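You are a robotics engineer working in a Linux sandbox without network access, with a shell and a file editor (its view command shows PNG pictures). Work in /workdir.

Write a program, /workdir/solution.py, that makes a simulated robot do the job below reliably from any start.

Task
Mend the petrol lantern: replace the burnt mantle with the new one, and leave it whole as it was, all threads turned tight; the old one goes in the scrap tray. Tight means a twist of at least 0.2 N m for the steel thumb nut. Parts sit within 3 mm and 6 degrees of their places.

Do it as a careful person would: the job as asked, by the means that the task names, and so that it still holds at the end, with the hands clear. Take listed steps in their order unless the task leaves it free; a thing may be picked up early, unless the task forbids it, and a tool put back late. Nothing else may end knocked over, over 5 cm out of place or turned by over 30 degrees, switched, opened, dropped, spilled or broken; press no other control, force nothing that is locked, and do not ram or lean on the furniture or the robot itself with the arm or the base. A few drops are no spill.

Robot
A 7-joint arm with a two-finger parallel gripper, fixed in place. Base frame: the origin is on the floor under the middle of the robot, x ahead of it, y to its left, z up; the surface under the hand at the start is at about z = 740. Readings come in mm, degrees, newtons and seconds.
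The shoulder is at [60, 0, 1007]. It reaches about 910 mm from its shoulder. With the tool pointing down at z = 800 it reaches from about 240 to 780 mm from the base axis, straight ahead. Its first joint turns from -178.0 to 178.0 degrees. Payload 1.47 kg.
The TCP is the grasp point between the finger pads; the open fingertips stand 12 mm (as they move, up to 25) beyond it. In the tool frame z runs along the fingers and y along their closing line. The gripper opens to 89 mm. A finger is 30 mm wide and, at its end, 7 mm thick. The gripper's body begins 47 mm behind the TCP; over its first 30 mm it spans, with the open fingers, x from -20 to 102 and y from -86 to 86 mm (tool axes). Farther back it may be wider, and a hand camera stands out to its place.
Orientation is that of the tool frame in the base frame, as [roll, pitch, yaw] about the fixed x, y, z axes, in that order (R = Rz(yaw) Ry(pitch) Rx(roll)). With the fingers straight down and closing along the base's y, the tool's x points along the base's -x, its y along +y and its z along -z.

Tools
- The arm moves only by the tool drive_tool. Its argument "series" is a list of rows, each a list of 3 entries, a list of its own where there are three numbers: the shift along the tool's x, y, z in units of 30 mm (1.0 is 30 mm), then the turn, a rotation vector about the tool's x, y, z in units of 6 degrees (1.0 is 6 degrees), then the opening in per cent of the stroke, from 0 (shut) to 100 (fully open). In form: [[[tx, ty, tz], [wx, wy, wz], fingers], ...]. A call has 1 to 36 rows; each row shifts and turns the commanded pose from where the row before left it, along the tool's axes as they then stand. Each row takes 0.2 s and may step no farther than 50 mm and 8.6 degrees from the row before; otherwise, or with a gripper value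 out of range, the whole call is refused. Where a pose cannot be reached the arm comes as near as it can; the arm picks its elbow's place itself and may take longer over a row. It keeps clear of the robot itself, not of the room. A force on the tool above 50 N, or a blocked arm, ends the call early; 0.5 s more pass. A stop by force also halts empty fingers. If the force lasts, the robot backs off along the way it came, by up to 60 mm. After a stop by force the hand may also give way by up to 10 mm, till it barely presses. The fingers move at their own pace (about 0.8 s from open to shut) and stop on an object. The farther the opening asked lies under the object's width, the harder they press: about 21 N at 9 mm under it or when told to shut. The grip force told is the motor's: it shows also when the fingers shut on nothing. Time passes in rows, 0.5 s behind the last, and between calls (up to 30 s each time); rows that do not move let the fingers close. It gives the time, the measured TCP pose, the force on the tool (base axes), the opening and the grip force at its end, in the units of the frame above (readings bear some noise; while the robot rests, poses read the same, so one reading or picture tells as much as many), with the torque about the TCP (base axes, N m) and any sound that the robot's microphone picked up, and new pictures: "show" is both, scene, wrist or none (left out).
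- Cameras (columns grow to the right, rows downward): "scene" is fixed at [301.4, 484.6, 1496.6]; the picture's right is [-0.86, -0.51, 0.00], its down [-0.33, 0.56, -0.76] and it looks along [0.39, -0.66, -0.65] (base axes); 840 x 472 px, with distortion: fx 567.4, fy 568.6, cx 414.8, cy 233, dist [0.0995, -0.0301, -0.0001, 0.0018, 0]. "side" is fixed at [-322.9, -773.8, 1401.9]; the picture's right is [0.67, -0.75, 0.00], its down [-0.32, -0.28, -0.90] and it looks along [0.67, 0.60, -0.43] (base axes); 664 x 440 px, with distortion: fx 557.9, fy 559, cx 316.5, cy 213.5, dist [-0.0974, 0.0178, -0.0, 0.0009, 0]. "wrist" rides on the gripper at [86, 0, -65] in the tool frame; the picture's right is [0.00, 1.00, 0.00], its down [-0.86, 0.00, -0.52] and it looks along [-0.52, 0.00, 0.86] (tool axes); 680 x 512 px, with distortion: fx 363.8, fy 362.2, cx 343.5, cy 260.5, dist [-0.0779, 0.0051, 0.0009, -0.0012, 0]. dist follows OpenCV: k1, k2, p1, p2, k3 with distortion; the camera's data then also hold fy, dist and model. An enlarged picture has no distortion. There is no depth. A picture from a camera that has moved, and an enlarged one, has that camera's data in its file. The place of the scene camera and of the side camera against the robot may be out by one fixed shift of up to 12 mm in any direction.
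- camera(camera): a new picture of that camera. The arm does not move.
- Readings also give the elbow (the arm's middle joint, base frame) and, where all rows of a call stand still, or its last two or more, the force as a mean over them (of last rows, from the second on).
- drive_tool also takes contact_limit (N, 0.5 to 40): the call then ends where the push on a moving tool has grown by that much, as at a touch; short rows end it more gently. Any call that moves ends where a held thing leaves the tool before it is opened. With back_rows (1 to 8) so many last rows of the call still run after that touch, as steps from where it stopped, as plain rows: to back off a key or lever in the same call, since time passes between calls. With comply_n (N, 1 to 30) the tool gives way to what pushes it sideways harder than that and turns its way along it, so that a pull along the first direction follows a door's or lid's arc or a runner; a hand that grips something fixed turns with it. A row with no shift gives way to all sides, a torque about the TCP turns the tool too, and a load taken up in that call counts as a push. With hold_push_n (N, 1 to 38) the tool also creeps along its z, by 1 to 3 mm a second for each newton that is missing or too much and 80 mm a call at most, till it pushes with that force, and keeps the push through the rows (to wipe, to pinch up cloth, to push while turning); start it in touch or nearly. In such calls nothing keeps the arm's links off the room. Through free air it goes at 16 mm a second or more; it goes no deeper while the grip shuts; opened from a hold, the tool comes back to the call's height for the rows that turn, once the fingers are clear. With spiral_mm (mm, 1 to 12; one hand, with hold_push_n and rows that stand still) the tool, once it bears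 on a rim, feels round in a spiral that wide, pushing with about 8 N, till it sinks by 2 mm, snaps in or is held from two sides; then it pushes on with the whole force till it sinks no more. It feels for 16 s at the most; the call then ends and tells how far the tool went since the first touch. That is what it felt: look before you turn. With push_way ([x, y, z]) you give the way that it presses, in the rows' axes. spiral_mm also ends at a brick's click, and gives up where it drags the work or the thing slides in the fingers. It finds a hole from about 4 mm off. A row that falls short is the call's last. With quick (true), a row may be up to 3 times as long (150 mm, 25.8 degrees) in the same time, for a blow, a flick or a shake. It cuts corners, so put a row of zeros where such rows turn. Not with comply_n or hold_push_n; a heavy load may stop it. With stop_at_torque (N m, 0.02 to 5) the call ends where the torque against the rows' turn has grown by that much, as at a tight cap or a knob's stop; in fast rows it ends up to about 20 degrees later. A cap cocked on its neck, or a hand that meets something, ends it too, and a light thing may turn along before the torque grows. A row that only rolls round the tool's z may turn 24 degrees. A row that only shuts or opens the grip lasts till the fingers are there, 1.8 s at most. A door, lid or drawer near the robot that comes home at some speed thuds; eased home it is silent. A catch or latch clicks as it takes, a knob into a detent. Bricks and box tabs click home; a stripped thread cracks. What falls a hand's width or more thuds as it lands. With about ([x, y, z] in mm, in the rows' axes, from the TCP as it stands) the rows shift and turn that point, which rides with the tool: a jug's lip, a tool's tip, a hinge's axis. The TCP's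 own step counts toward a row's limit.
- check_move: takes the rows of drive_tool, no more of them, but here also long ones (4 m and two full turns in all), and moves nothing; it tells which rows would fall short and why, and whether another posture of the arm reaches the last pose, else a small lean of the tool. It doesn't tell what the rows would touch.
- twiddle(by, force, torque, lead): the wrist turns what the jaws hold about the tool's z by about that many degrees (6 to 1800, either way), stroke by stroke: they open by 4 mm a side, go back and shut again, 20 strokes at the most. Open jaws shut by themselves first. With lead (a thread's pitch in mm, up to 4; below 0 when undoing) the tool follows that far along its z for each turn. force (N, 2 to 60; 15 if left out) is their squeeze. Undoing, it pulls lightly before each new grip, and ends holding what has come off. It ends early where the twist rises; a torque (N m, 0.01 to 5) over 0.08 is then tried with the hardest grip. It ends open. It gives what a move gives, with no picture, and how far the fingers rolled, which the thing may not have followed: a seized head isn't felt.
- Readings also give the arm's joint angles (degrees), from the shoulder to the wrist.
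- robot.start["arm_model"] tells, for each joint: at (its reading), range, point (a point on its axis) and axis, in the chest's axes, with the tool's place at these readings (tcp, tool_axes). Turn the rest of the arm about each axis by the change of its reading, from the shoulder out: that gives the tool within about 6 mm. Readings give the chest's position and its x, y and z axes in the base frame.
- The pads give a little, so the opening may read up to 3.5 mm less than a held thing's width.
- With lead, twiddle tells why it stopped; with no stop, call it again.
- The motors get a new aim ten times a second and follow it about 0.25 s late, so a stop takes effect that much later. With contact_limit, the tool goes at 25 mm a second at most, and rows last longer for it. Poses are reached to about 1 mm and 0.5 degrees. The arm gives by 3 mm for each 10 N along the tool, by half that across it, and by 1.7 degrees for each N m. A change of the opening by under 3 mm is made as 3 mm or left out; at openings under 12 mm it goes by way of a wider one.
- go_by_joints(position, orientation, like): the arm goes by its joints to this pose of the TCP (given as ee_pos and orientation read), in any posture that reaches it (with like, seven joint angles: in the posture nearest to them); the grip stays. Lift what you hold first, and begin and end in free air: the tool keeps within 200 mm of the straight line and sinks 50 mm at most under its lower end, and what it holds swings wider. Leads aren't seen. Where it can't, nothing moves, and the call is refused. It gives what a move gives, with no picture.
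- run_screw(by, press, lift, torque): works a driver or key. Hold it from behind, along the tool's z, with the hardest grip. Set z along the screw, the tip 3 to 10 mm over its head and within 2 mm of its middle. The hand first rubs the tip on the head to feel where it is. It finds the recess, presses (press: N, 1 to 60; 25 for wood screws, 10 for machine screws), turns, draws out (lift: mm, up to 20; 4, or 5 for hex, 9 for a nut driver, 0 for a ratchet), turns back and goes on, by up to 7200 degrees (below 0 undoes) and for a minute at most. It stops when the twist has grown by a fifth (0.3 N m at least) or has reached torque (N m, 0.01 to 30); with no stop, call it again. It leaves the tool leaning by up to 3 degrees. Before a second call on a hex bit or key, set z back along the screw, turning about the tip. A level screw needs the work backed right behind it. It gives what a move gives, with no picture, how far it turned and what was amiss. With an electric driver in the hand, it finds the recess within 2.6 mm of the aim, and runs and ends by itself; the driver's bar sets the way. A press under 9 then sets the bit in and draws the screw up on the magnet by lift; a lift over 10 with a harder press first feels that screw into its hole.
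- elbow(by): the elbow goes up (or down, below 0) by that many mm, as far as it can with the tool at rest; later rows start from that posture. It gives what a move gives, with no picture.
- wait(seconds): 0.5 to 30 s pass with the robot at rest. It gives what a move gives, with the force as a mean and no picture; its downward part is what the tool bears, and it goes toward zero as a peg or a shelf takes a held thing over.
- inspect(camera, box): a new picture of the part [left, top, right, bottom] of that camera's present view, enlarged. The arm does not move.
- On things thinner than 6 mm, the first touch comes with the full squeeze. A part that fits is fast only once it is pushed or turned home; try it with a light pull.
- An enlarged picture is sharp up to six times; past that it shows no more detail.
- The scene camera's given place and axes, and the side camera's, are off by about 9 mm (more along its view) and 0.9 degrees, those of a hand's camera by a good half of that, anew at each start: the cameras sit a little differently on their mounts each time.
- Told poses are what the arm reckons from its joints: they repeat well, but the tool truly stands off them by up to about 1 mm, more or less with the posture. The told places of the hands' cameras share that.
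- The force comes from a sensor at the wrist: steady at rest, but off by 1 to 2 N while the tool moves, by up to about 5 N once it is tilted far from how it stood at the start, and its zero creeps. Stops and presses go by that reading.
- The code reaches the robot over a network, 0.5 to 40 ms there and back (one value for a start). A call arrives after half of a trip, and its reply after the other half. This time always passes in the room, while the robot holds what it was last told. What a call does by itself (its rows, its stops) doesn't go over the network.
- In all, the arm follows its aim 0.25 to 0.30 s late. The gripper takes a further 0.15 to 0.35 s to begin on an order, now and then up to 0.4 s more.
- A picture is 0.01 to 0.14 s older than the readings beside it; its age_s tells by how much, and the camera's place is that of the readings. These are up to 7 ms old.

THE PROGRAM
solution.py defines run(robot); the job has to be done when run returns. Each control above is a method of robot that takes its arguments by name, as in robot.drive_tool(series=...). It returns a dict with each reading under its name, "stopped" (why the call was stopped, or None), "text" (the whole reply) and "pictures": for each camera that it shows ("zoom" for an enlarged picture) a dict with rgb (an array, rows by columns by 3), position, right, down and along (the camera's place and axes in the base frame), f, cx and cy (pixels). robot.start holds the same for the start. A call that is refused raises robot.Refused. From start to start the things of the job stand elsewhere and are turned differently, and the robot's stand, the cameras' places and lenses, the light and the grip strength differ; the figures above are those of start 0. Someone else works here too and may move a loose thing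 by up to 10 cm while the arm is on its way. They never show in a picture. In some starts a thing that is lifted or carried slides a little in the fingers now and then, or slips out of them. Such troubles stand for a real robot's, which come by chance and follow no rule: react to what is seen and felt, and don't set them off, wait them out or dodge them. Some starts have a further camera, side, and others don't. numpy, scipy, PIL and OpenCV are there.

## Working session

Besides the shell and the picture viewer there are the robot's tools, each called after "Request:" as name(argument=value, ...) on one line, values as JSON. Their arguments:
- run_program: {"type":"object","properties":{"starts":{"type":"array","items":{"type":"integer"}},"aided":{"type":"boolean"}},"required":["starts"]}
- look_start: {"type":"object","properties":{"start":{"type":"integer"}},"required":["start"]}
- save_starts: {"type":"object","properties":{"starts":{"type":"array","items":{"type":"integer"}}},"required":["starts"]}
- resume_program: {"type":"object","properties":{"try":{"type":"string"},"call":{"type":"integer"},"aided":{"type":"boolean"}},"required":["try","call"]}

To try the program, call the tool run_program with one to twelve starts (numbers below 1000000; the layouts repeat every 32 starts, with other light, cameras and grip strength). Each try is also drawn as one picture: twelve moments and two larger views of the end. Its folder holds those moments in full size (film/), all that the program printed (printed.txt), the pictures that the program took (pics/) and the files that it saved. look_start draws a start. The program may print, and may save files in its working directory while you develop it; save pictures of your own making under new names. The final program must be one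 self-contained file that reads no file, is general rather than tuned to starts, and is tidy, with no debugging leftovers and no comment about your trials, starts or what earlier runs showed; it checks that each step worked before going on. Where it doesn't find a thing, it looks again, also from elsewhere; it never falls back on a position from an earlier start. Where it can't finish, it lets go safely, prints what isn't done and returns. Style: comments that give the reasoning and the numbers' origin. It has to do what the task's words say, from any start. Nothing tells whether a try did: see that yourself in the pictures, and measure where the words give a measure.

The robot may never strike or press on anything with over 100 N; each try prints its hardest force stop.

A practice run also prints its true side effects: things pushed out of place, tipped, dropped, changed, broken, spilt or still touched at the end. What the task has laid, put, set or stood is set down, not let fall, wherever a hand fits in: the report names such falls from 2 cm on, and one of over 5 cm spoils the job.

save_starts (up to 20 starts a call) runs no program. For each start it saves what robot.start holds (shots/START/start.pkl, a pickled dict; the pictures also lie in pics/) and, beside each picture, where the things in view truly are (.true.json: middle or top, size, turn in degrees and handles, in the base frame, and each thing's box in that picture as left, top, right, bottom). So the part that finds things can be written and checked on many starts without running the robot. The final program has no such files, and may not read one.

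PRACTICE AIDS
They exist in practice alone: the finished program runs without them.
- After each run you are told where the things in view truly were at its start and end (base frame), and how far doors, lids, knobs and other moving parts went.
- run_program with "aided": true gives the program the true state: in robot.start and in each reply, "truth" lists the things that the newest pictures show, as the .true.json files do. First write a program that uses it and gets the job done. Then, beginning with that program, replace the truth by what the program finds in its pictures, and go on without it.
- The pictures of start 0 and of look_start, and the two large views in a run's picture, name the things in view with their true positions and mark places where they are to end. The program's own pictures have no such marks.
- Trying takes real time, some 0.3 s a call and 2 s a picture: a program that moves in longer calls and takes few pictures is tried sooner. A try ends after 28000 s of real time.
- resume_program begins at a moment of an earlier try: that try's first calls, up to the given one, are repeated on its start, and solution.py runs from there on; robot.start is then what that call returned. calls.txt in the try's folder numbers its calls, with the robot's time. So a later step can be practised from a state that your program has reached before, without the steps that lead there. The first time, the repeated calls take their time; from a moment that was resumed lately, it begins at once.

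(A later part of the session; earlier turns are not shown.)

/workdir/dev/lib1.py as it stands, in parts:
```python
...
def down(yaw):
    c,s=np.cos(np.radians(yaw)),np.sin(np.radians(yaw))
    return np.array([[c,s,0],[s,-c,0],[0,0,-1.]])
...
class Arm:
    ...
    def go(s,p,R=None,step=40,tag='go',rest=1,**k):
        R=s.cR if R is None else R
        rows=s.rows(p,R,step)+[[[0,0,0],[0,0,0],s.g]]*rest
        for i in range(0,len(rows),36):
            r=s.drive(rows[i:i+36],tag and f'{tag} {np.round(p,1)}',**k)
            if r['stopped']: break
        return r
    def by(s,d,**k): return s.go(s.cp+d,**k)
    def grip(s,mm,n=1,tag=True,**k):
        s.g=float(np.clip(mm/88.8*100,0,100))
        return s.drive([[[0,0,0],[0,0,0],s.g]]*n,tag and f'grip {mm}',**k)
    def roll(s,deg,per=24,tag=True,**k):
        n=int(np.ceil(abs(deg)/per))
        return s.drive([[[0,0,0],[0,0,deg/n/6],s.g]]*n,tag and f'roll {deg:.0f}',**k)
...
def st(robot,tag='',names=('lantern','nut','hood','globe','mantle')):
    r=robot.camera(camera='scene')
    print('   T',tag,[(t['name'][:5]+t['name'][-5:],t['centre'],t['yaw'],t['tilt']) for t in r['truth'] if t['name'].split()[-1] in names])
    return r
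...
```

```bash
cd /workdir; for R in $(ls -d runs/* | tail -3); do echo $R; sed -E "s/\('red pntern', //; s/\('steelb nut', //g; s/ o\[[^,]*,[^,]*,/ yaw/; s/ F\[[^]]*\]//" $R/printed.txt | cut -c1-190; done
```

```text
runs/012_start0
elbow                        t5.4 p[623.8, -111.1, 1099.7] yaw -101.2] M[0.0, 0.01, 0.0] w36.4 g0.1 q7 88.8 {'out of reach, approached as far as the arm can': 'row 1'} 
[-7.5 22.1 -5.4 66.3  2.4 91.7 88.8]
go [ 624.  -111.   967.5]    t10.6 p[623.9, -111.0, 968.1] yaw -11.3] M[-0.01, -0.01, 0.01] w36.4 g0.0 q7 1.4  
   T  [[616.0, -164.0, 843.0], -99.0, 0), [624.0, -111.0, 941.0], -99.0, 0), [608.0, -216.0, 941.0], -99.0, 0)]
tw [-60, 50, -1]             t65.9 p[625.0, -107.3, 971.4] yaw 64.3] M[0.04, -0.05, -0.02] w24.4 g20.8 q7 -72.3 {'fingers rolled': -48.0, 'strokes': 3} the arm has no room for the strokes
the arm has no room for the strokes
   T  [[617.0, -161.0, 843.0], -97.0, 0), [624.0, -109.0, 941.0], -69.0, 0), [610.0, -214.0, 941.0], -97.0, 0)]
tw [120, 30, 0.3, 1]         t74.4 p[624.4, -109.8, 971.6] yaw -55.9] M[-0.01, -0.05, 0.01] w36.8 g0.1 q7 43.8 {'fingers rolled': 120.0, 'strokes': 2} 
None
   T  [[617.0, -161.0, 843.0], -97.0, 0), [624.0, -109.0, 941.0], -96.0, 0), [611.0, -214.0, 941.0], -97.0, 0)]
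tw [60, 60, 0.45, 1]         t81.8 p[624.0, -109.4, 971.7] yaw -115.9] M[0.01, -0.01, 0.0] w37.6 g0.0 q7 102.0 {'fingers rolled': 60.0, 'strokes': 1} 
None
   T  [[617.0, -161.0, 843.0], -97.0, 0), [624.0, -109.0, 941.0], -97.0, 0), [610.0, -214.0, 941.0], -97.0, 0)]
tw [60, 60, 0.7, 1]          t88.3 p[623.5, -107.7, 971.2] yaw -175.7] M[0.01, -0.06, -0.02] w36.8 g0.0 q7 159.7 {'fingers rolled': 60.0, 'strokes': 1} 
None
   T  [[617.0, -161.0, 843.0], -97.0, 0), [624.0, -109.0, 941.0], -97.0, 0), [610.0, -214.0, 941.0], -97.0, 0)]
tw [-60, 60, -1]             t103.2 p[623.2, -109.7, 971.7] yaw -116.7] M[-0.01, 0.01, 0.01] w37.6 g0.0 q7 102.6 {'fingers rolled': -60.0, 'strokes': 2} 
None
   T  [[617.0, -161.0, 843.0], -98.0, 0), [624.0, -109.0, 941.0], -42.0, 0), [611.0, -214.0, 941.0], -97.0, 0)]
tw [120, 60, 0.35]           t140.6 p[621.0, -103.1, 969.2] yaw 134.5] M[-0.03, 0.03, 0.0] w24.8 g21.2 q7 175.1 {'fingers rolled': 63.0, 'strokes': 4} the arm has no room for the strokes
the arm has no room for the strokes
   T  [[614.0, -157.0, 843.0], -100.0, 0), [623.0, -105.0, 941.0], -98.0, 0), [606.0, -209.0, 941.0], -100.0, 0)]
runs/012_start5
elbow                        t5.7 p[667.4, -120.8, 1100.1] yaw -101.4] M[-0.12, -0.09, -0.01] w35.5 g0.0 q7 80.1 {'out of reach, approached as far as the arm can': 'row 1'} 
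[-174.4  -43.1  136.4   39.2   28.9  104.7   80.1]
go [ 668.  -121.   967.5]    t10.8 p[667.7, -120.4, 967.6] yaw -11.5] M[-0.01, 0.03, 0.0] w35.5 g0.0 q7 -14.6  
   T  [[666.0, -173.0, 843.0], -93.0, 0), [668.0, -121.0, 941.0], -93.0, 0), [663.0, -226.0, 941.0], -93.0, 0)]
tw [-60, 50, -1]             t25.9 p[667.0, -121.2, 968.0] yaw 47.5] M[-0.05, 0.03, 0.0] w37.6 g0.0 q7 -79.6 {'fingers rolled': -60.0, 'strokes': 3} 
None
   T  [[666.0, -173.0, 843.0], -93.0, 0), [668.0, -121.0, 941.0], -28.0, 0), [663.0, -226.0, 941.0], -93.0, 0)]
tw [120, 30, 0.3, 1]         t34.6 p[667.9, -120.4, 968.0] yaw -72.5] M[0.0, 0.01, -0.01] w36.8 g0.0 q7 33.9 {'fingers rolled': 120.0, 'strokes': 2} 
None
   T  [[666.0, -173.0, 843.0], -93.0, 0), [668.0, -120.0, 941.0], -99.0, 0), [663.0, -226.0, 941.0], -93.0, 0)]
tw [60, 60, 0.45, 1]         t41.6 p[668.7, -119.9, 968.1] yaw -132.2] M[-0.04, -0.01, -0.01] w37.9 g0.0 q7 92.7 {'fingers rolled': 60.0, 'strokes': 1} 
None
   T  [[665.0, -173.0, 843.0], -93.0, 0), [668.0, -120.0, 941.0], -100.0, 0), [663.0, -226.0, 941.0], -93.0, 0)]
tw [60, 60, 0.7, 1]          t49.0 p[668.3, -119.5, 967.6] yaw 167.8] M[-0.01, -0.01, 0.01] w37.6 g0.1 q7 152.0 {'fingers rolled': 60.0, 'strokes': 1} 
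None
   T  [[665.0, -173.0, 843.0], -93.0, 0), [668.0, -121.0, 941.0], -100.0, 0), [663.0, -226.0, 941.0], -93.0, 0)]
tw [-60, 60, -1]             t63.5 p[667.6, -120.8, 967.6] yaw -133.1] M[0.01, 0.02, 0.0] w37.6 g0.0 q7 94.4 {'fingers rolled': -60.0, 'strokes': 2} 
None
   T  [[666.0, -173.0, 843.0], -93.0, 0), [668.0, -120.0, 941.0], -59.0, 0), [663.0, -226.0, 941.0], -93.0, 0)]
tw [120, 60, 0.35]           t83.6 p[668.8, -120.5, 967.8] yaw 154.0] M[0.0, 0.02, 0.0] w37.2 g0.0 q7 165.7 {'fingers rolled': 120.0, 'strokes': 3} 
None
   T  [[666.0, -173.0, 843.0], -93.0, 0), [668.0, -120.0, 941.0], -99.0, 0), [663.0, -226.0, 941.0], -93.0, 0)]
runs/012_start9
elbow                        t6.4 p[547.9, -385.2, 1111.2] yaw -135.8] M[-0.01, 0.05, 0.01] w36.0 g0.0 q7 103.3 {'out of reach, approached as far as the arm can': 'row 1'} 
[-46.   47.6  31.7  24.6 -24.4 110.5 103.3]
go [ 572.  -432.   967.5]    t11.6 p[547.5, -385.4, 979.8] yaw -45.9] M[0.02, 0.04, 0.01] w36.0 g0.0 q7 23.5  
   T  [[523.0, -454.0, 843.0], -156.0, 0), [572.0, -432.0, 941.0], -156.0, 0), [475.0, -476.0, 941.0], -156.0, 0)]
tw [-60, 50, -1]             t14.3 p[547.8, -385.2, 979.1] yaw -45.9] M[0.02, 0.04, 0.01] w0.0 g19.2 q7 23.5 {'fingers rolled': 0.0, 'strokes': 0} the jaws are shut, and hold nothing
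the jaws are shut, and hold nothing
   T  [[523.0, -454.0, 843.0], -156.0, 0), [572.0, -432.0, 941.0], -156.0, 0), [475.0, -476.0, 941.0], -156.0, 0)]
tw [120, 30, 0.3, 1]         t16.5 p[547.8, -385.2, 979.1] yaw -45.9] M[0.01, 0.06, 0.01] w0.0 g19.0 q7 23.5 {'fingers rolled': 0.0, 'strokes': 0} the jaws are shut, and hold nothing
the jaws are shut, and hold nothing
   T  [[523.0, -454.0, 843.0], -156.0, 0), [572.0, -432.0, 941.0], -156.0, 0), [475.0, -476.0, 941.0], -156.0, 0)]
tw [60, 60, 0.45, 1]         t18.6 p[547.8, -385.2, 979.1] yaw -45.9] M[0.02, 0.02, 0.01] w0.0 g18.9 q7 23.5 {'fingers rolled': 0.0, 'strokes': 0} the jaws are shut, and hold nothing
the jaws are shut, and hold nothing
   T  [[523.0, -454.0, 843.0], -156.0, 0), [572.0, -432.0, 941.0], -156.0, 0), [475.0, -476.0, 941.0], -156.0, 0)]
tw [60, 60, 0.7, 1]          t20.7 p[547.8, -385.2, 979.1] yaw -45.9] M[0.01, 0.02, 0.01] w0.0 g19.2 q7 23.5 {'fingers rolled': 0.0, 'strokes': 0} the jaws are shut, and hold nothing
the jaws are shut, and hold nothing
   T  [[523.0, -454.0, 843.0], -156.0, 0), [572.0, -432.0, 941.0], -156.0, 0), [475.0, -476.0, 941.0], -156.0, 0)]
tw [-60, 60, -1]             t22.9 p[547.8, -385.2, 979.1] yaw -45.9] M[0.03, 0.04, 0.01] w0.0 g19.2 q7 23.5 {'fingers rolled': 0.0, 'strokes': 0} the jaws are shut, and hold nothing
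the jaws are shut, and hold nothing
   T  [[523.0, -454.0, 843.0], -156.0, 0), [572.0, -432.0, 941.0], -156.0, 0), [475.0, -476.0, 941.0], -156.0, 0)]
tw [120, 60, 0.35]           t25.0 p[547.8, -385.2, 979.1] yaw -45.9] M[0.01, 0.03, 0.01] w0.0 g19.4 q7 23.5 {'fingers rolled': 0.0, 'strokes': 0} the jaws are shut, and hold nothing
the jaws are shut, and hold nothing
   T  [[523.0, -454.0, 843.0], -156.0, 0), [572.0, -432.0, 941.0], -156.0, 0), [475.0, -476.0, 941.0], -156.0, 0)]
```

```bash
cd /workdir; cat > dev/e9.py <<'EOF'
def run(robot):
    a=Arm(robot)
    N=('nut','lantern')
    n=np.array([607.7,-216.5,0]); c=np.array([615.9,-164,0])
    a.go(n+[0,0,1100],down(-99),tag=None); a.grip(36,tag=None)
    def yaw():
        r=robot.camera(camera='scene'); return [(t['yaw']) for t in r['truth'] if t['name'].split()[-1] in N]
    for z in (969,966,963):
        a.go(n+[0,0,z],down(-80),tag=None); a.grip(0,tag=None); M=[]
        for j in range(18):
            r=a.roll(2,tag=None); M.append(r['moment'][2])
        print(z,a.p[2],a.w,a.last['gripper_force'],M,yaw())
        a.grip(36,tag=None)
    a.go(n+[0,0,964],down(-80),tag=None); a.grip(0,tag=None)
    a.roll(36,per=24,tag=None); print('fast',yaw())
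    a.grip(36,tag=None); a.go(n+[0,0,964],down(-120),tag=None); a.grip(0,tag=None); M=[]
    for j in range(22):
        r=a.roll(-2,tag=None); M.append(r['moment'][2])
    print('undo',M,yaw())
    a.grip(36,tag=None); a.go(n+[0,0,964],down(-80),tag=None); a.grip(0,tag=None); M=[]
    for j in range(24):
        r=a.roll(2,tag=None); M.append(r['moment'][2])
    print('redo',M,yaw())
    a.grip(60,tag=None); a.by([0,0,50],tag=None); a.go(c+[0,0,1015],down(-99),tag=None); a.go(c+[0,0,979],tag=None); a.grip(0)
    for j in range(5): a.by([0,0,1.5])
    st(robot,names=('lantern',))
    a.go(a.cp+[-40,0,0],down(-80),step=8); st(robot,names=('lantern',))
    a.by([0,0,-7.5],step=1.5); a.grip(60); st(robot,names=('lantern',))
EOF
cat dev/lib1.py dev/e9.py > solution.py
```

```text
(no output)
```

Request:
run_program(starts=[0], aided=true)

```text
start 0: the program ran to its end; ended at 122 s after 142 calls; force stops 0; side effects: lamp hood is still touched; picture: runs/013_start0/film.png
truly, at the start (base frame, mm): red petrol lantern middle [616.0, -164.0, 843.0], turned -99.0 degrees; new mantle middle [424.0, -348.0, 763.0], turned -147.0 degrees; glass globe middle [616.0, -164.0, 886.0], turned -99.0 degrees; lantern hood middle [616.0, -164.0, 953.0], turned -99.0 degrees; steel thumb nut middle [624.0, -111.0, 941.0], turned -99.0 degrees; steel thumb nut middle [608.0, -216.0, 941.0], turned -99.0 degrees; burnt mantle middle [616.0, -164.0, 882.0], turned -99.0 degrees; lamp scrap top [560.0, 40.0, 744.0], turned -90.0 degrees
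truly, at the end (base frame, mm): red petrol lantern middle [596.0, -149.0, 847.0], turned -80.0 degrees; new mantle middle [424.0, -348.0, 763.0], turned -147.0 degrees; glass globe middle [592.0, -150.0, 890.0], turned -80.0 degrees; lantern hood middle [590.0, -151.0, 957.0], turned -80.0 degrees; steel thumb nut middle [582.0, -99.0, 945.0], turned -80.0 degrees; steel thumb nut middle [600.0, -203.0, 944.0], turned -81.0 degrees; burnt mantle middle [594.0, -150.0, 886.0], turned -80.0 degrees; lamp scrap top [560.0, 40.0, 744.0], turned -90.0 degrees; scrap tray middle [560.0, 40.0, 754.0], turned -90.0 degrees; mantle block middle [520.0, -360.0, 756.0], turned -90.0 degrees; lantern leaflet middle [892.0, -39.0, 873.0], turned -105.0 degrees
969 968.7 24.0 21.2 [0.05, 0.1, 0.17, 0.22, 0.21, 0.16, 0.15, 0.14, 0.12, 0.12, 0.07, 0.08, 0.05, 0.03, 0.0, 0.01, 0.09, 0.12] [-99.0, -99.0, -100.0]
966 965.6 24.0 21.0 [0.01, 0.08, 0.14, 0.18, 0.23, 0.17, 0.18, 0.17, 0.15, 0.11, 0.08, 0.09, 0.07, 0.03, 0.04, -0.02, 0.07, 0.12] [-99.0, -99.0, -101.0]
963 962.5 24.0 21.2 [0.0, 0.09, 0.14, 0.19, 0.24, 0.21, 0.17, 0.15, 0.16, 0.13, 0.11, 0.09, 0.07, 0.06, 0.04, 0.01, 0.05, 0.12] [-99.0, -99.0, -102.0]
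fast [-99.0, -99.0, -102.0]
undo [-0.09, -0.14, -0.18, -0.21, -0.16, -0.17, -0.15, -0.12, -0.12, -0.11, -0.1, -0.05, -0.04, -0.03, 0.0, -0.04, -0.08, -0.13, -0.19, -0.22, -0.17, -0.16] [-99.0, -99.0, -94.0]
redo [0.21, 0.2, 0.23, 0.23, 0.19, 0.19, 0.14, 0.14, 0.12, 0.11, 0.1, 0.07, 0.07, 0.03, -0.01, 0.1, 0.13, 0.21, 0.26, 0.2, 0.2, 0.18, 0.15, 0.11] [-99.0, -99.0, -100.0]
grip 0                       t111.7 p[615.8, -164.1, 978.5] o[-179.9, -0.2, -99.0] F[-0.1, 0.2, 0.1] M[-0.04, -0.02, 0.02] w41.6 g21.2 q7 79.7  
go [ 615.9 -164.   980.5]    t112.7 p[615.8, -164.1, 978.5] o[-179.9, -0.2, -99.0] F[0.3, 0.0, -2.1] M[-0.02, -0.03, 0.01] w41.6 g20.6 q7 79.7  
go [ 615.9 -164.   982. ]    t113.7 p[615.8, -164.1, 978.5] o[-179.9, -0.2, -99.0] F[0.3, -0.1, -7.3] M[-0.04, -0.11, 0.01] w41.6 g20.7 q7 79.7  
go [ 615.9 -164.   983.5]    t114.6 p[615.8, -164.1, 978.5] o[-179.9, -0.2, -99.0] F[0.0, -0.1, -10.5] M[-0.02, -0.08, 0.01] w41.6 g20.8 q7 79.7  
go [ 615.9 -164.   985. ]    t115.6 p[615.6, -164.1, 978.6] o[180.0, -0.2, -99.0] F[0.6, 0.0, -14.6] M[-0.05, -0.08, 0.01] w41.6 g20.6 q7 79.7  
go [ 615.9 -164.   986.5]    t116.6 p[615.2, -164.0, 978.9] o[179.9, -0.2, -99.0] F[0.2, -0.2, -15.5] M[-0.01, -0.07, 0.01] w41.6 g20.7 q7 79.7  
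   T  [('red pntern', [616.0, -164.0, 843.0], -99.0, 0)]
go [ 575.9 -164.   986.5]    t118.4 p[577.6, -163.8, 987.4] o[-179.2, -0.2, -79.8] F[3.3, 2.0, -5.3] M[0.04, -0.19, 0.01] w41.6 g20.4 q7 60.4  
   T  [('red pntern', [591.0, -154.0, 851.0], -80.0, 7)]
go [ 575.9 -164.   979. ]    t120.2 p[578.7, -163.5, 987.2] o[-179.3, -0.4, -79.8] F[3.2, 2.5, 4.5] M[0.0, 0.21, -0.01] w41.6 g20.3 q7 60.6  
grip 60                      t121.8 p[580.9, -163.8, 989.5] o[-179.1, -0.6, -79.7] F[3.3, 1.3, -1.4] M[0.0, -0.06, -0.01] w61.2 g1.8 q7 60.6  
   T  [('red pntern', [596.0, -149.0, 847.0], -80.0, 4)]
```

```bash
cd /workdir; head -8 $(ls -d runs/* | tail -1)/printed.txt
```

```text
969 968.7 24.0 21.2 [0.05, 0.1, 0.17, 0.22, 0.21, 0.16, 0.15, 0.14, 0.12, 0.12, 0.07, 0.08, 0.05, 0.03, 0.0, 0.01, 0.09, 0.12] [-99.0, -99.0, -100.0]
966 965.6 24.0 21.0 [0.01, 0.08, 0.14, 0.18, 0.23, 0.17, 0.18, 0.17, 0.15, 0.11, 0.08, 0.09, 0.07, 0.03, 0.04, -0.02, 0.07, 0.12] [-99.0, -99.0, -101.0]
963 962.5 24.0 21.2 [0.0, 0.09, 0.14, 0.19, 0.24, 0.21, 0.17, 0.15, 0.16, 0.13, 0.11, 0.09, 0.07, 0.06, 0.04, 0.01, 0.05, 0.12] [-99.0, -99.0, -102.0]
fast [-99.0, -99.0, -102.0]
undo [-0.09, -0.14, -0.18, -0.21, -0.16, -0.17, -0.15, -0.12, -0.12, -0.11, -0.1, -0.05, -0.04, -0.03, 0.0, -0.04, -0.08, -0.13, -0.19, -0.22, -0.17, -0.16] [-99.0, -99.0, -94.0]
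redo [0.21, 0.2, 0.23, 0.23, 0.19, 0.19, 0.14, 0.14, 0.12, 0.11, 0.1, 0.07, 0.07, 0.03, -0.01, 0.1, 0.13, 0.21, 0.26, 0.2, 0.2, 0.18, 0.15, 0.11] [-99.0, -99.0, -100.0]
grip 0                       t111.7 p[615.8, -164.1, 978.5] o[-179.9, -0.2, -99.0] F[-0.1, 0.2, 0.1] M[-0.04, -0.02, 0.02] w41.6 g21.2 q7 79.7  
go [ 615.9 -164.   980.5]    t112.7 p[615.8, -164.1, 978.5] o[-179.9, -0.2, -99.0] F[0.3, 0.0, -2.1] M[-0.02, -0.03, 0.01] w41.6 g20.6 q7 79.7  
```

```bash
cd /workdir && ls && ls dev runs && cat dev/lib1.py && cat layouts.txt | head -80
```

```text
dev
layouts.txt
pics
runs
shots
solution.py
start0
view
dev:
e1.py
e2.py
e3.py
e4.py
e5.py
e6.py
e7.py
e8.py
e9.py
lib0.py
lib1.py
mont.py
ortho.py
pp.sh

runs:
003_start0
004_start0
005_start0
006_start0
007_start0
008_start0
009_start0
010_start0
011_start0
012_start0
012_start5
012_start9
013_start0
import numpy as np, cv2, pickle
from scipy.spatial.transform import Rotation as Rot
np.set_printoptions(suppress=True,precision=2,linewidth=200)
def down(yaw):
    c,s=np.cos(np.radians(yaw)),np.sin(np.radians(yaw))
    return np.array([[c,s,0],[s,-c,0],[0,0,-1.]])
def rv(v): return Rot.from_rotvec(v,degrees=True).as_matrix()
class Arm:
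    def __init__(s,robot,g=None):
        s.r=robot
        s.take(robot.start if 'ee_pos' in robot.start else robot.wait(seconds=0.5))
        s.g=g if g is not None else (0 if s.last['gripper_force']>5 else min(100,s.w/88.8*100))
        s.cp=s.p.copy(); s.cR=s.R.copy()
    def take(s,r,tag=None):
        s.last=r
        if 'ee_pos' in r:
            s.p=np.array(r['ee_pos'],float); s.R=Rot.from_euler('xyz',r['orientation'],degrees=True).as_matrix()
            s.q=np.array(r['joint angles']); s.w=r['gripper_width']; s.f=np.array(r['force'])
        if tag:
            ex={k:v for k,v in r.items() if k not in('stopped','text','t','ee_pos','orientation','force','mean force','moment','gripper_width','gripper_force','joint angles','elbow','chest position','chest axes','truth','pictures') and not k.startswith(('joints allow','stopped'))}
            print(f"{tag:28s} t{r['t']} p{r['ee_pos']} o{r['orientation']} F{r['force']} M{r['moment']} w{r['gripper_width']} g{r['gripper_force']} q7 {s.q[6]}",ex or '',(r['stopped'] or '')[:60])
        return r
    def drive(s,rows,tag=None,**k):
        p0,R0=s.cp.copy(),s.cR.copy()
        r=s.take(s.r.drive_tool(series=rows,**k),tag)
        for t,w,g in rows:
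            s.cp=s.cp+s.cR@np.array(t)*30; s.cR=s.cR@rv(np.array(w)*6)
        if r['stopped'] or any(x in k for x in('hold_push_n','comply_n')):
            d=s.cp-p0; n=np.linalg.norm(d)
            if n>0.01 and not any(x in k for x in('hold_push_n','comply_n')): s.cp=p0+d*np.clip((s.p-p0)@d/n/n,0,1)
            else: s.cp=s.p.copy()
            if Rot.from_matrix(R0.T@s.cR).magnitude()>0.01 or len(rows)==15 or 'comply_n' in k: s.cR=s.R.copy()
        return r
    def rows(s,p,R,step=40,turn=8):
        w=Rot.from_matrix(s.cR.T@R).as_rotvec(degrees=True)
        d=np.array(p,float)-s.cp
        n=int(max(1,np.ceil(np.linalg.norm(d)/step),np.ceil(np.linalg.norm(w)/turn)))
        out=[];C=s.cR.copy()
        for i in range(n):
            out.append([(C.T@d/n/30).tolist(),(w/n/6).tolist(),s.g]); C=C@rv(w/n)
        return out
    def go(s,p,R=None,step=40,tag='go',rest=1,**k):
        R=s.cR if R is None else R
        rows=s.rows(p,R,step)+[[[0,0,0],[0,0,0],s.g]]*rest
        for i in range(0,len(rows),36):
            r=s.drive(rows[i:i+36],tag and f'{tag} {np.round(p,1)}',**k)
            if r['stopped']: break
        return r
    def by(s,d,**k): return s.go(s.cp+d,**k)
    def grip(s,mm,n=1,tag=True,**k):
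        s.g=float(np.clip(mm/88.8*100,0,100))
        return s.drive([[[0,0,0],[0,0,0],s.g]]*n,tag and f'grip {mm}',**k)
    def roll(s,deg,per=24,tag=True,**k):
        n=int(np.ceil(abs(deg)/per))
        return s.drive([[[0,0,0],[0,0,deg/n/6],s.g]]*n,tag and f'roll {deg:.0f}',**k)
    def zoom(s,pt,half=60):
        Ct=np.c_[[0,1,0],[-.855,0,-.518],[-.518,0,.855]]
        d=(s.R@Ct).T@(np.array(pt)-s.p-s.R@[86,0,-65]); z=d[2]
        u=343+363*d[0]/z; v=260+363*d[1]/z
        h=half*363/z
        return s.r.inspect(camera='wrist',box=[int(max(0,u-h)),int(max(0,v-h*.75)),int(min(680,u+h)),int(min(512,v+h*.75))])
def truth(r,name):
    return [t for t in r.get('truth',[]) if t['name']==name]
def st(robot,tag='',names=('lantern','nut','hood','globe','mantle')):
    r=robot.camera(camera='scene')
    print('   T',tag,[(t['name'][:5]+t['name'][-5:],t['centre'],t['yaw'],t['tilt']) for t in r['truth'] if t['name'].split()[-1] in names])
    return r
def aim(pt,az,el,dist):
    u=np.array([np.cos(np.radians(az))*np.cos(np.radians(el)),np.sin(np.radians(az))*np.cos(np.radians(el)),np.sin(np.radians(el))])
    along=-u; right=np.cross(along,[0,0,1.]); right/=np.linalg.norm(right); right=-right
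    dn=np.cross(along,right)
    Cb=np.c_[right,dn,along]; Ct=np.c_[[0,1,0],[-.855,0,-.518],[-.518,0,.855]]
    R=Cb@Ct.T
    u_,_,v_=np.linalg.svd(R);R=u_@v_
    return np.array(pt)+u*dist-R@[86,0,-65],R
0 [316.5, -304.5, 1202.3] [-180.0, 0.0, -180.0] [-0.2, -0.0, 1006.8] ['scene', 'wrist', 'side'] [-23.4, -10.7, -22.2, 88.2, -4.1, 101.7, 133.9]
      ('red petrol lantern', (616.0, -164.0, 843.0)) ([144.0, 144.0, 206.0], -99.0)
      ('new mantle', (424.0, -348.0, 763.0)) ([26.0, 26.0, 46.0], -147.0)
      ('glass globe', (616.0, -164.0, 886.0)) ([58.0, 58.0, 82.0], -99.0)
      ('lantern hood', (616.0, -164.0, 953.0)) ([132.0, 82.0, 48.0], -99.0)
      ('steel thumb nut', (624.0, -111.0, 941.0)) ([25.0, 25.0, 18.0], -99.0)
      ('steel thumb nut', (608.0, -216.0, 941.0)) ([25.0, 25.0, 18.0], -99.0)
      ('burnt mantle', (616.0, -164.0, 882.0)) ([26.0, 26.0, 46.0], -99.0)
      ('lamp scrap', (560.0, 40.0, 744.0)) ([124.0, 104.0], -90.0)
1 [11.6, -391.3, 1213.7] [-180.0, 0.0, 180.0] [-0.1, 0.0, 1007.1] ['scene', 'wrist', 'side'] [-96.5, -9.4, -0.4, 85.8, -0.1, 103.6, 83.1]
      ('red petrol lantern', (330.0, -530.0, 843.0)) ([144.0, 144.0, 206.0], 174.0)
      ('new mantle', (393.0, -720.0, 763.0)) ([26.0, 26.0, 46.0], -128.0)
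      ('glass globe', (330.0, -530.0, 886.0)) ([58.0, 58.0, 82.0], 174.0)
      ('lantern hood', (330.0, -530.0, 953.0)) ([132.0, 82.0, 48.0], 174.0)
      ('steel thumb nut', (382.0, -536.0, 941.0)) ([25.0, 25.0, 18.0], 174.0)
      ('steel thumb nut', (277.0, -525.0, 941.0)) ([25.0, 25.0, 18.0], 174.0)
      ('burnt mantle', (330.0, -530.0, 882.0)) ([26.0, 26.0, 46.0], 174.0)
      ('lamp scrap', (566.0, -438.0, 744.0)) ([124.0, 104.0], -135.0)
2 [193.6, -349.2, 1120.5] [-179.9, -0.1, -179.9] [0.1, -0.1, 1007.1] ['scene', 'wrist', 'side'] [-68.8, -19.3, -0.1, 111.2, -0.2, 88.1, 110.9]
      ('red petrol lantern', (430.0, -493.0, 843.0)) ([144.0, 144.0, 206.0], -95.0)
      ('new mantle', (278.0, -705.0, 763.0)) ([26.0, 26.0, 46.0], -78.0)
      ('glass globe', (430.0, -493.0, 886.0)) ([58.0, 58.0, 82.0], -95.0)
      ('lantern hood', (430.0, -493.0, 953.0)) ([132.0, 82.0, 48.0], -95.0)
      ('steel thumb nut', (435.0, -441.0, 941.0)) ([25.0, 25.0, 18.0], -95.0)
      ('steel thumb nut', (425.0, -546.0, 941.0)) ([25.0, 25.0, 18.0], -95.0)
      ('burnt mantle', (430.0, -493.0, 882.0)) ([26.0, 26.0, 46.0], -95.0)
      ('lamp scrap', (636.0, -368.0, 744.0)) ([124.0, 104.0], -135.0)
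3 [407.9, -272.4, 1188.2] [-180.0, -0.1, 179.9] [0.1, -0.2, 1006.9] ['scene', 'wrist', 'side'] [-21.7, -2.2, -15.8, 82.6, -0.6, 99.7, 142.5]
      ('red petrol lantern', (505.0, -3.0, 843.0)) ([144.0, 144.0, 206.0], -55.0)
      ('new mantle', (425.0, -176.0, 763.0)) ([26.0, 26.0, 46.0], 68.0)
      ('glass globe', (505.0, -3.0, 886.0)) ([58.0, 58.0, 82.0], -55.0)
      ('lantern hood', (505.0, -3.0, 953.0)) ([132.0, 82.0, 48.0], -55.0)
      ('steel thumb nut', (475.0, 41.0, 941.0)) ([25.0, 25.0, 18.0], -55.0)
      ('steel thumb nut', (536.0, -46.0, 941.0)) ([25.0, 25.0, 18.0], -55.0)
      ('burnt mantle', (505.0, -3.0, 882.0)) ([26.0, 26.0, 46.0], -55.0)
      ('lamp scrap', (560.0, 240.0, 744.0)) ([124.0, 104.0], -90.0)
4 [380.0, -41.2, 1207.8] [179.9, 0.0, 180.0] [0.1, -0.1, 1007.1] ['scene', 'wrist', 'side'] [-93.9, -46.1, 41.5, 96.2, 32.6, 117.5, 134.1]
      ('red petrol lantern', (384.0, -525.0, 843.0)) ([144.0, 144.0, 206.0], -128.0)
      ('new mantle', (274.0, -578.0, 763.0)) ([26.0, 26.0, 46.0], -43.0)
      ('glass globe', (384.0, -525.0, 886.0)) ([58.0, 58.0, 82.0], -128.0)
      ('lantern hood', (384.0, -525.0, 953.0)) ([132.0, 82.0, 48.0], -128.0)
      ('steel thumb nut', (416.0, -484.0, 941.0)) ([25.0, 25.0, 18.0], -128.0)
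      ('steel thumb nut', (351.0, -567.0, 941.0)) ([25.0, 25.0, 18.0], -128.0)
      ('burnt mantle', (384.0, -525.0, 882.0)) ([26.0, 26.0, 46.0], -128.0)
      ('lamp scrap', (530.0, -403.0, 744.0)) ([124.0, 104.0], -135.0)
5 [353.6, -124.8, 1131.6] [180.0, 0.0, 179.9] [-0.0, 0.1, 1007.0] ['scene', 'wrist', 'side'] [-95.5, -48.2, 40.6, 114.6, 30.0, 103.8, 122.1]
      ('red petrol lantern', (666.0, -173.0, 843.0)) ([144.0, 144.0, 206.0], -93.0)
      ('new mantle', (510.0, -287.0, 763.0)) ([26.0, 26.0, 46.0], 160.0)
      ('glass globe', (666.0, -173.0, 886.0)) ([58.0, 58.0, 82.0], -93.0)
      ('lantern hood', (666.0, -173.0, 953.0)) ([132.0, 82.0, 48.0], -93.0)
      ('steel thumb nut', (668.0, -121.0, 941.0)) ([25.0, 25.0, 18.0], -93.0)
      ('steel thumb nut', (663.0, -226.0, 941.0)) ([25.0, 25.0, 18.0], -93.0)
      ('burnt mantle', (666.0, -173.0, 882.0)) ([26.0, 26.0, 46.0], -93.0)
      ('lamp scrap', (572.0, 53.0, 744.0)) ([124.0, 104.0], 110.0)
      ('mantle block', (520.0, -210.0, 756.0)) ([60.0, 60.0, 32.0], -90.0)
6 [455.9, -176.7, 1108.8] [180.0, -0.1, 180.0] [-0.2, 0.2, 1007.0] ['scene', 'wrist', 'side'] [-52.4, -9.1, 25.5, 102.4, 3.9, 85.9, 152.5]
      ('red petrol lantern', (262.0, -472.0, 843.0)) ([144.0, 144.0, 206.0], 177.0)
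      ('new mantle', (335.0, -625.0, 763.0)) ([26.0, 26.0, 46.0], 64.0)
      ('glass globe', (262.0, -472.0, 886.0)) ([58.0, 58.0, 82.0], 177.0)
      ('lantern hood', (262.0, -472.0, 953.0)) ([132.0, 82.0, 48.0], 177.0)
      ('steel thumb nut', (315.0, -475.0, 941.0)) ([25.0, 25.0, 18.0], 177.0)
      ('steel thumb nut', (209.0, -470.0, 941.0)) ([25.0, 25.0, 18.0], 177.0)
      ('burnt mantle', (262.0, -472.0, 882.0)) ([26.0, 26.0, 46.0], 177.0)
      ('lamp scrap', (460.0, -403.0, 744.0)) ([124.0, 104.0], -135.0)
      ('scrap tray', (460.0, -403.0, 754.0)) ([130.0, 110.0, 28.0], -135.0)
7 [369.5, -102.5, 1135.6] [180.0, 0.0, 179.9] [0.0, 0.0, 1006.9] ['scene', 'wrist', 'side'] [-92.6, -47.5, 41.9, 112.8, 30.5, 104.2, 126.9]
      ('red petrol lantern', (406.0, -475.0, 843.0)) ([144.0, 144.0, 206.0], -86.0)
      ('new mantle', (216.0, -543.0, 763.0)) ([26.0, 26.0, 46.0], -141.0)
      ('glass globe', (406.0, -475.0, 886.0)) ([58.0, 58.0, 82.0], -86.0)
      ('lantern hood', (406.0, -475.0, 953.0)) ([132.0, 82.0, 48.0], -86.0)
      ('steel thumb nut', (402.0, -422.0, 941.0)) ([25.0, 25.0, 18.0], -86.0)
      ('steel thumb nut', (410.0, -527.0, 941.0)) ([25.0, 25.0, 18.0], -86.0)
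      ('burnt mantle', (406.0, -475.0, 882.0)) ([26.0, 26.0, 46.0], -86.0)
      ('lamp scrap', (601.0, -332.0, 744.0)) ([124.0, 104.0], -135.0)
8 [359.7, -204.9, 1113.0] [180.0, 0.0, -180.0] [-0.1, 0.0, 1007.1] ['scene', 'wrist', 'side'] [-30.0, -21.6, -3.4, 114.3, -1.3, 87.3, 146.9]
      ('red petrol lantern', (366.0, -593.0, 843.0)) ([144.0, 144.0, 206.0], 164.0)
      ('new mantle', (153.0, -705.0, 763.0)) ([26.0, 26.0, 46.0], -80.0)
      ('glass globe', (366.0, -593.0, 886.0)) ([58.0, 58.0, 82.0], 164.0)
      ('lantern hood', (366.0, -593.0, 953.0)) ([132.0, 82.0, 48.0], 164.0)
      ('steel thumb nut', (417.0, -607.0, 941.0)) ([25.0, 25.0, 18.0], 164.0)
```

```bash
cd /workdir && cat dev/e9.py && cat dev/ortho.py && cat dev/mont.py && ls shots/0 shots/0/pics
```

```text
def run(robot):
    a=Arm(robot)
    N=('nut','lantern')
    n=np.array([607.7,-216.5,0]); c=np.array([615.9,-164,0])
    a.go(n+[0,0,1100],down(-99),tag=None); a.grip(36,tag=None)
    def yaw():
        r=robot.camera(camera='scene'); return [(t['yaw']) for t in r['truth'] if t['name'].split()[-1] in N]
    for z in (969,966,963):
        a.go(n+[0,0,z],down(-80),tag=None); a.grip(0,tag=None); M=[]
        for j in range(18):
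            r=a.roll(2,tag=None); M.append(r['moment'][2])
        print(z,a.p[2],a.w,a.last['gripper_force'],M,yaw())
        a.grip(36,tag=None)
    a.go(n+[0,0,964],down(-80),tag=None); a.grip(0,tag=None)
    a.roll(36,per=24,tag=None); print('fast',yaw())
    a.grip(36,tag=None); a.go(n+[0,0,964],down(-120),tag=None); a.grip(0,tag=None); M=[]
    for j in range(22):
        r=a.roll(-2,tag=None); M.append(r['moment'][2])
    print('undo',M,yaw())
    a.grip(36,tag=None); a.go(n+[0,0,964],down(-80),tag=None); a.grip(0,tag=None); M=[]
    for j in range(24):
        r=a.roll(2,tag=None); M.append(r['moment'][2])
    print('redo',M,yaw())
    a.grip(60,tag=None); a.by([0,0,50],tag=None); a.go(c+[0,0,1015],down(-99),tag=None); a.go(c+[0,0,979],tag=None); a.grip(0)
    for j in range(5): a.by([0,0,1.5])
    st(robot,names=('lantern',))
    a.go(a.cp+[-40,0,0],down(-80),step=8); st(robot,names=('lantern',))
    a.by([0,0,-7.5],step=1.5); a.grip(60); st(robot,names=('lantern',))
import pickle,numpy as np,cv2
def proj(pic,P):
    d=P-pic['position']; z=d@pic['along']; x=d@pic['right']/z; y=d@pic['down']/z
    k=pic.get('dist',np.zeros(5)); r2=x*x+y*y; g=1+k[0]*r2+k[1]*r2*r2
    xd=x*g+2*k[2]*x*y+k[3]*(r2+2*x*x); yd=y*g+k[2]*(r2+2*y*y)+2*k[3]*x*y
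    bad=(z<1)|(r2>2)
    return np.where(bad,-9,pic['cx']+pic['f']*xd),np.where(bad,-9,pic['cy']+pic.get('fy',pic['f'])*yd)
ims=[]
for s in range(32):
    d=pickle.load(open(f'shots/{s}/start.pkl','rb'))
    X,Y=np.meshgrid(np.arange(1100,-100,-3.),np.arange(500,-1100,-3.),indexing='ij')
    P=np.dstack([X,Y,0*X+740]); u,v=proj(d['pictures']['scene'],P)
    im=cv2.remap(d['pictures']['scene']['rgb'],u.astype('f4'),v.astype('f4'),cv2.INTER_LINEAR)[:,:,::-1].copy()
    for r in (350,550,750): cv2.circle(im,(int(500/3),int(1040/3)),int(r/3),(255,255,0),1)
    cv2.putText(im,str(s),(5,25),0,0.9,(0,255,255),2); ims.append(im)
sel=[0,1,6,8,10,14,15,18,22,24,25,27,29,30,3,13]
cv2.imwrite('view/a.png',cv2.resize(np.vstack([np.hstack([ims[j] for j in sel[i*4:i*4+4]]) for i in range(4)]),None,fx=.9,fy=.9,interpolation=cv2.INTER_AREA))
import sys,cv2,glob,numpy as np
def mont(files,out,cols=3,w=640):
    ims=[]
    for f in files:
        im=cv2.imread(f); h=int(w*0.753)
        s=min(w/im.shape[1],h/im.shape[0]); im=cv2.resize(im,None,fx=s,fy=s,interpolation=cv2.INTER_AREA)
        c=np.zeros((h,w,3),np.uint8); c[:min(h,im.shape[0]),:min(w,im.shape[1])]=im[:h,:w]
        cv2.putText(c,'/'.join(f.split('/')[-3::2]),(3,16),0,0.5,(0,255,255),1); ims.append(c)
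    while len(ims)%cols: ims.append(np.zeros_like(ims[0]))
    cv2.imwrite(out,np.vstack([np.hstack(ims[i:i+cols]) for i in range(0,len(ims),cols)]))
if __name__=='__main__':
    mont(sys.argv[3:],'view/a.png',int(sys.argv[1]),int(sys.argv[2]))
shots/0:
pics
start.pkl

shots/0/pics:
000_scene.json
000_scene.png
000_scene.true.json
000_side.json
000_side.png
000_side.true.json
000_wrist.json
000_wrist.png
000_wrist.true.json
```

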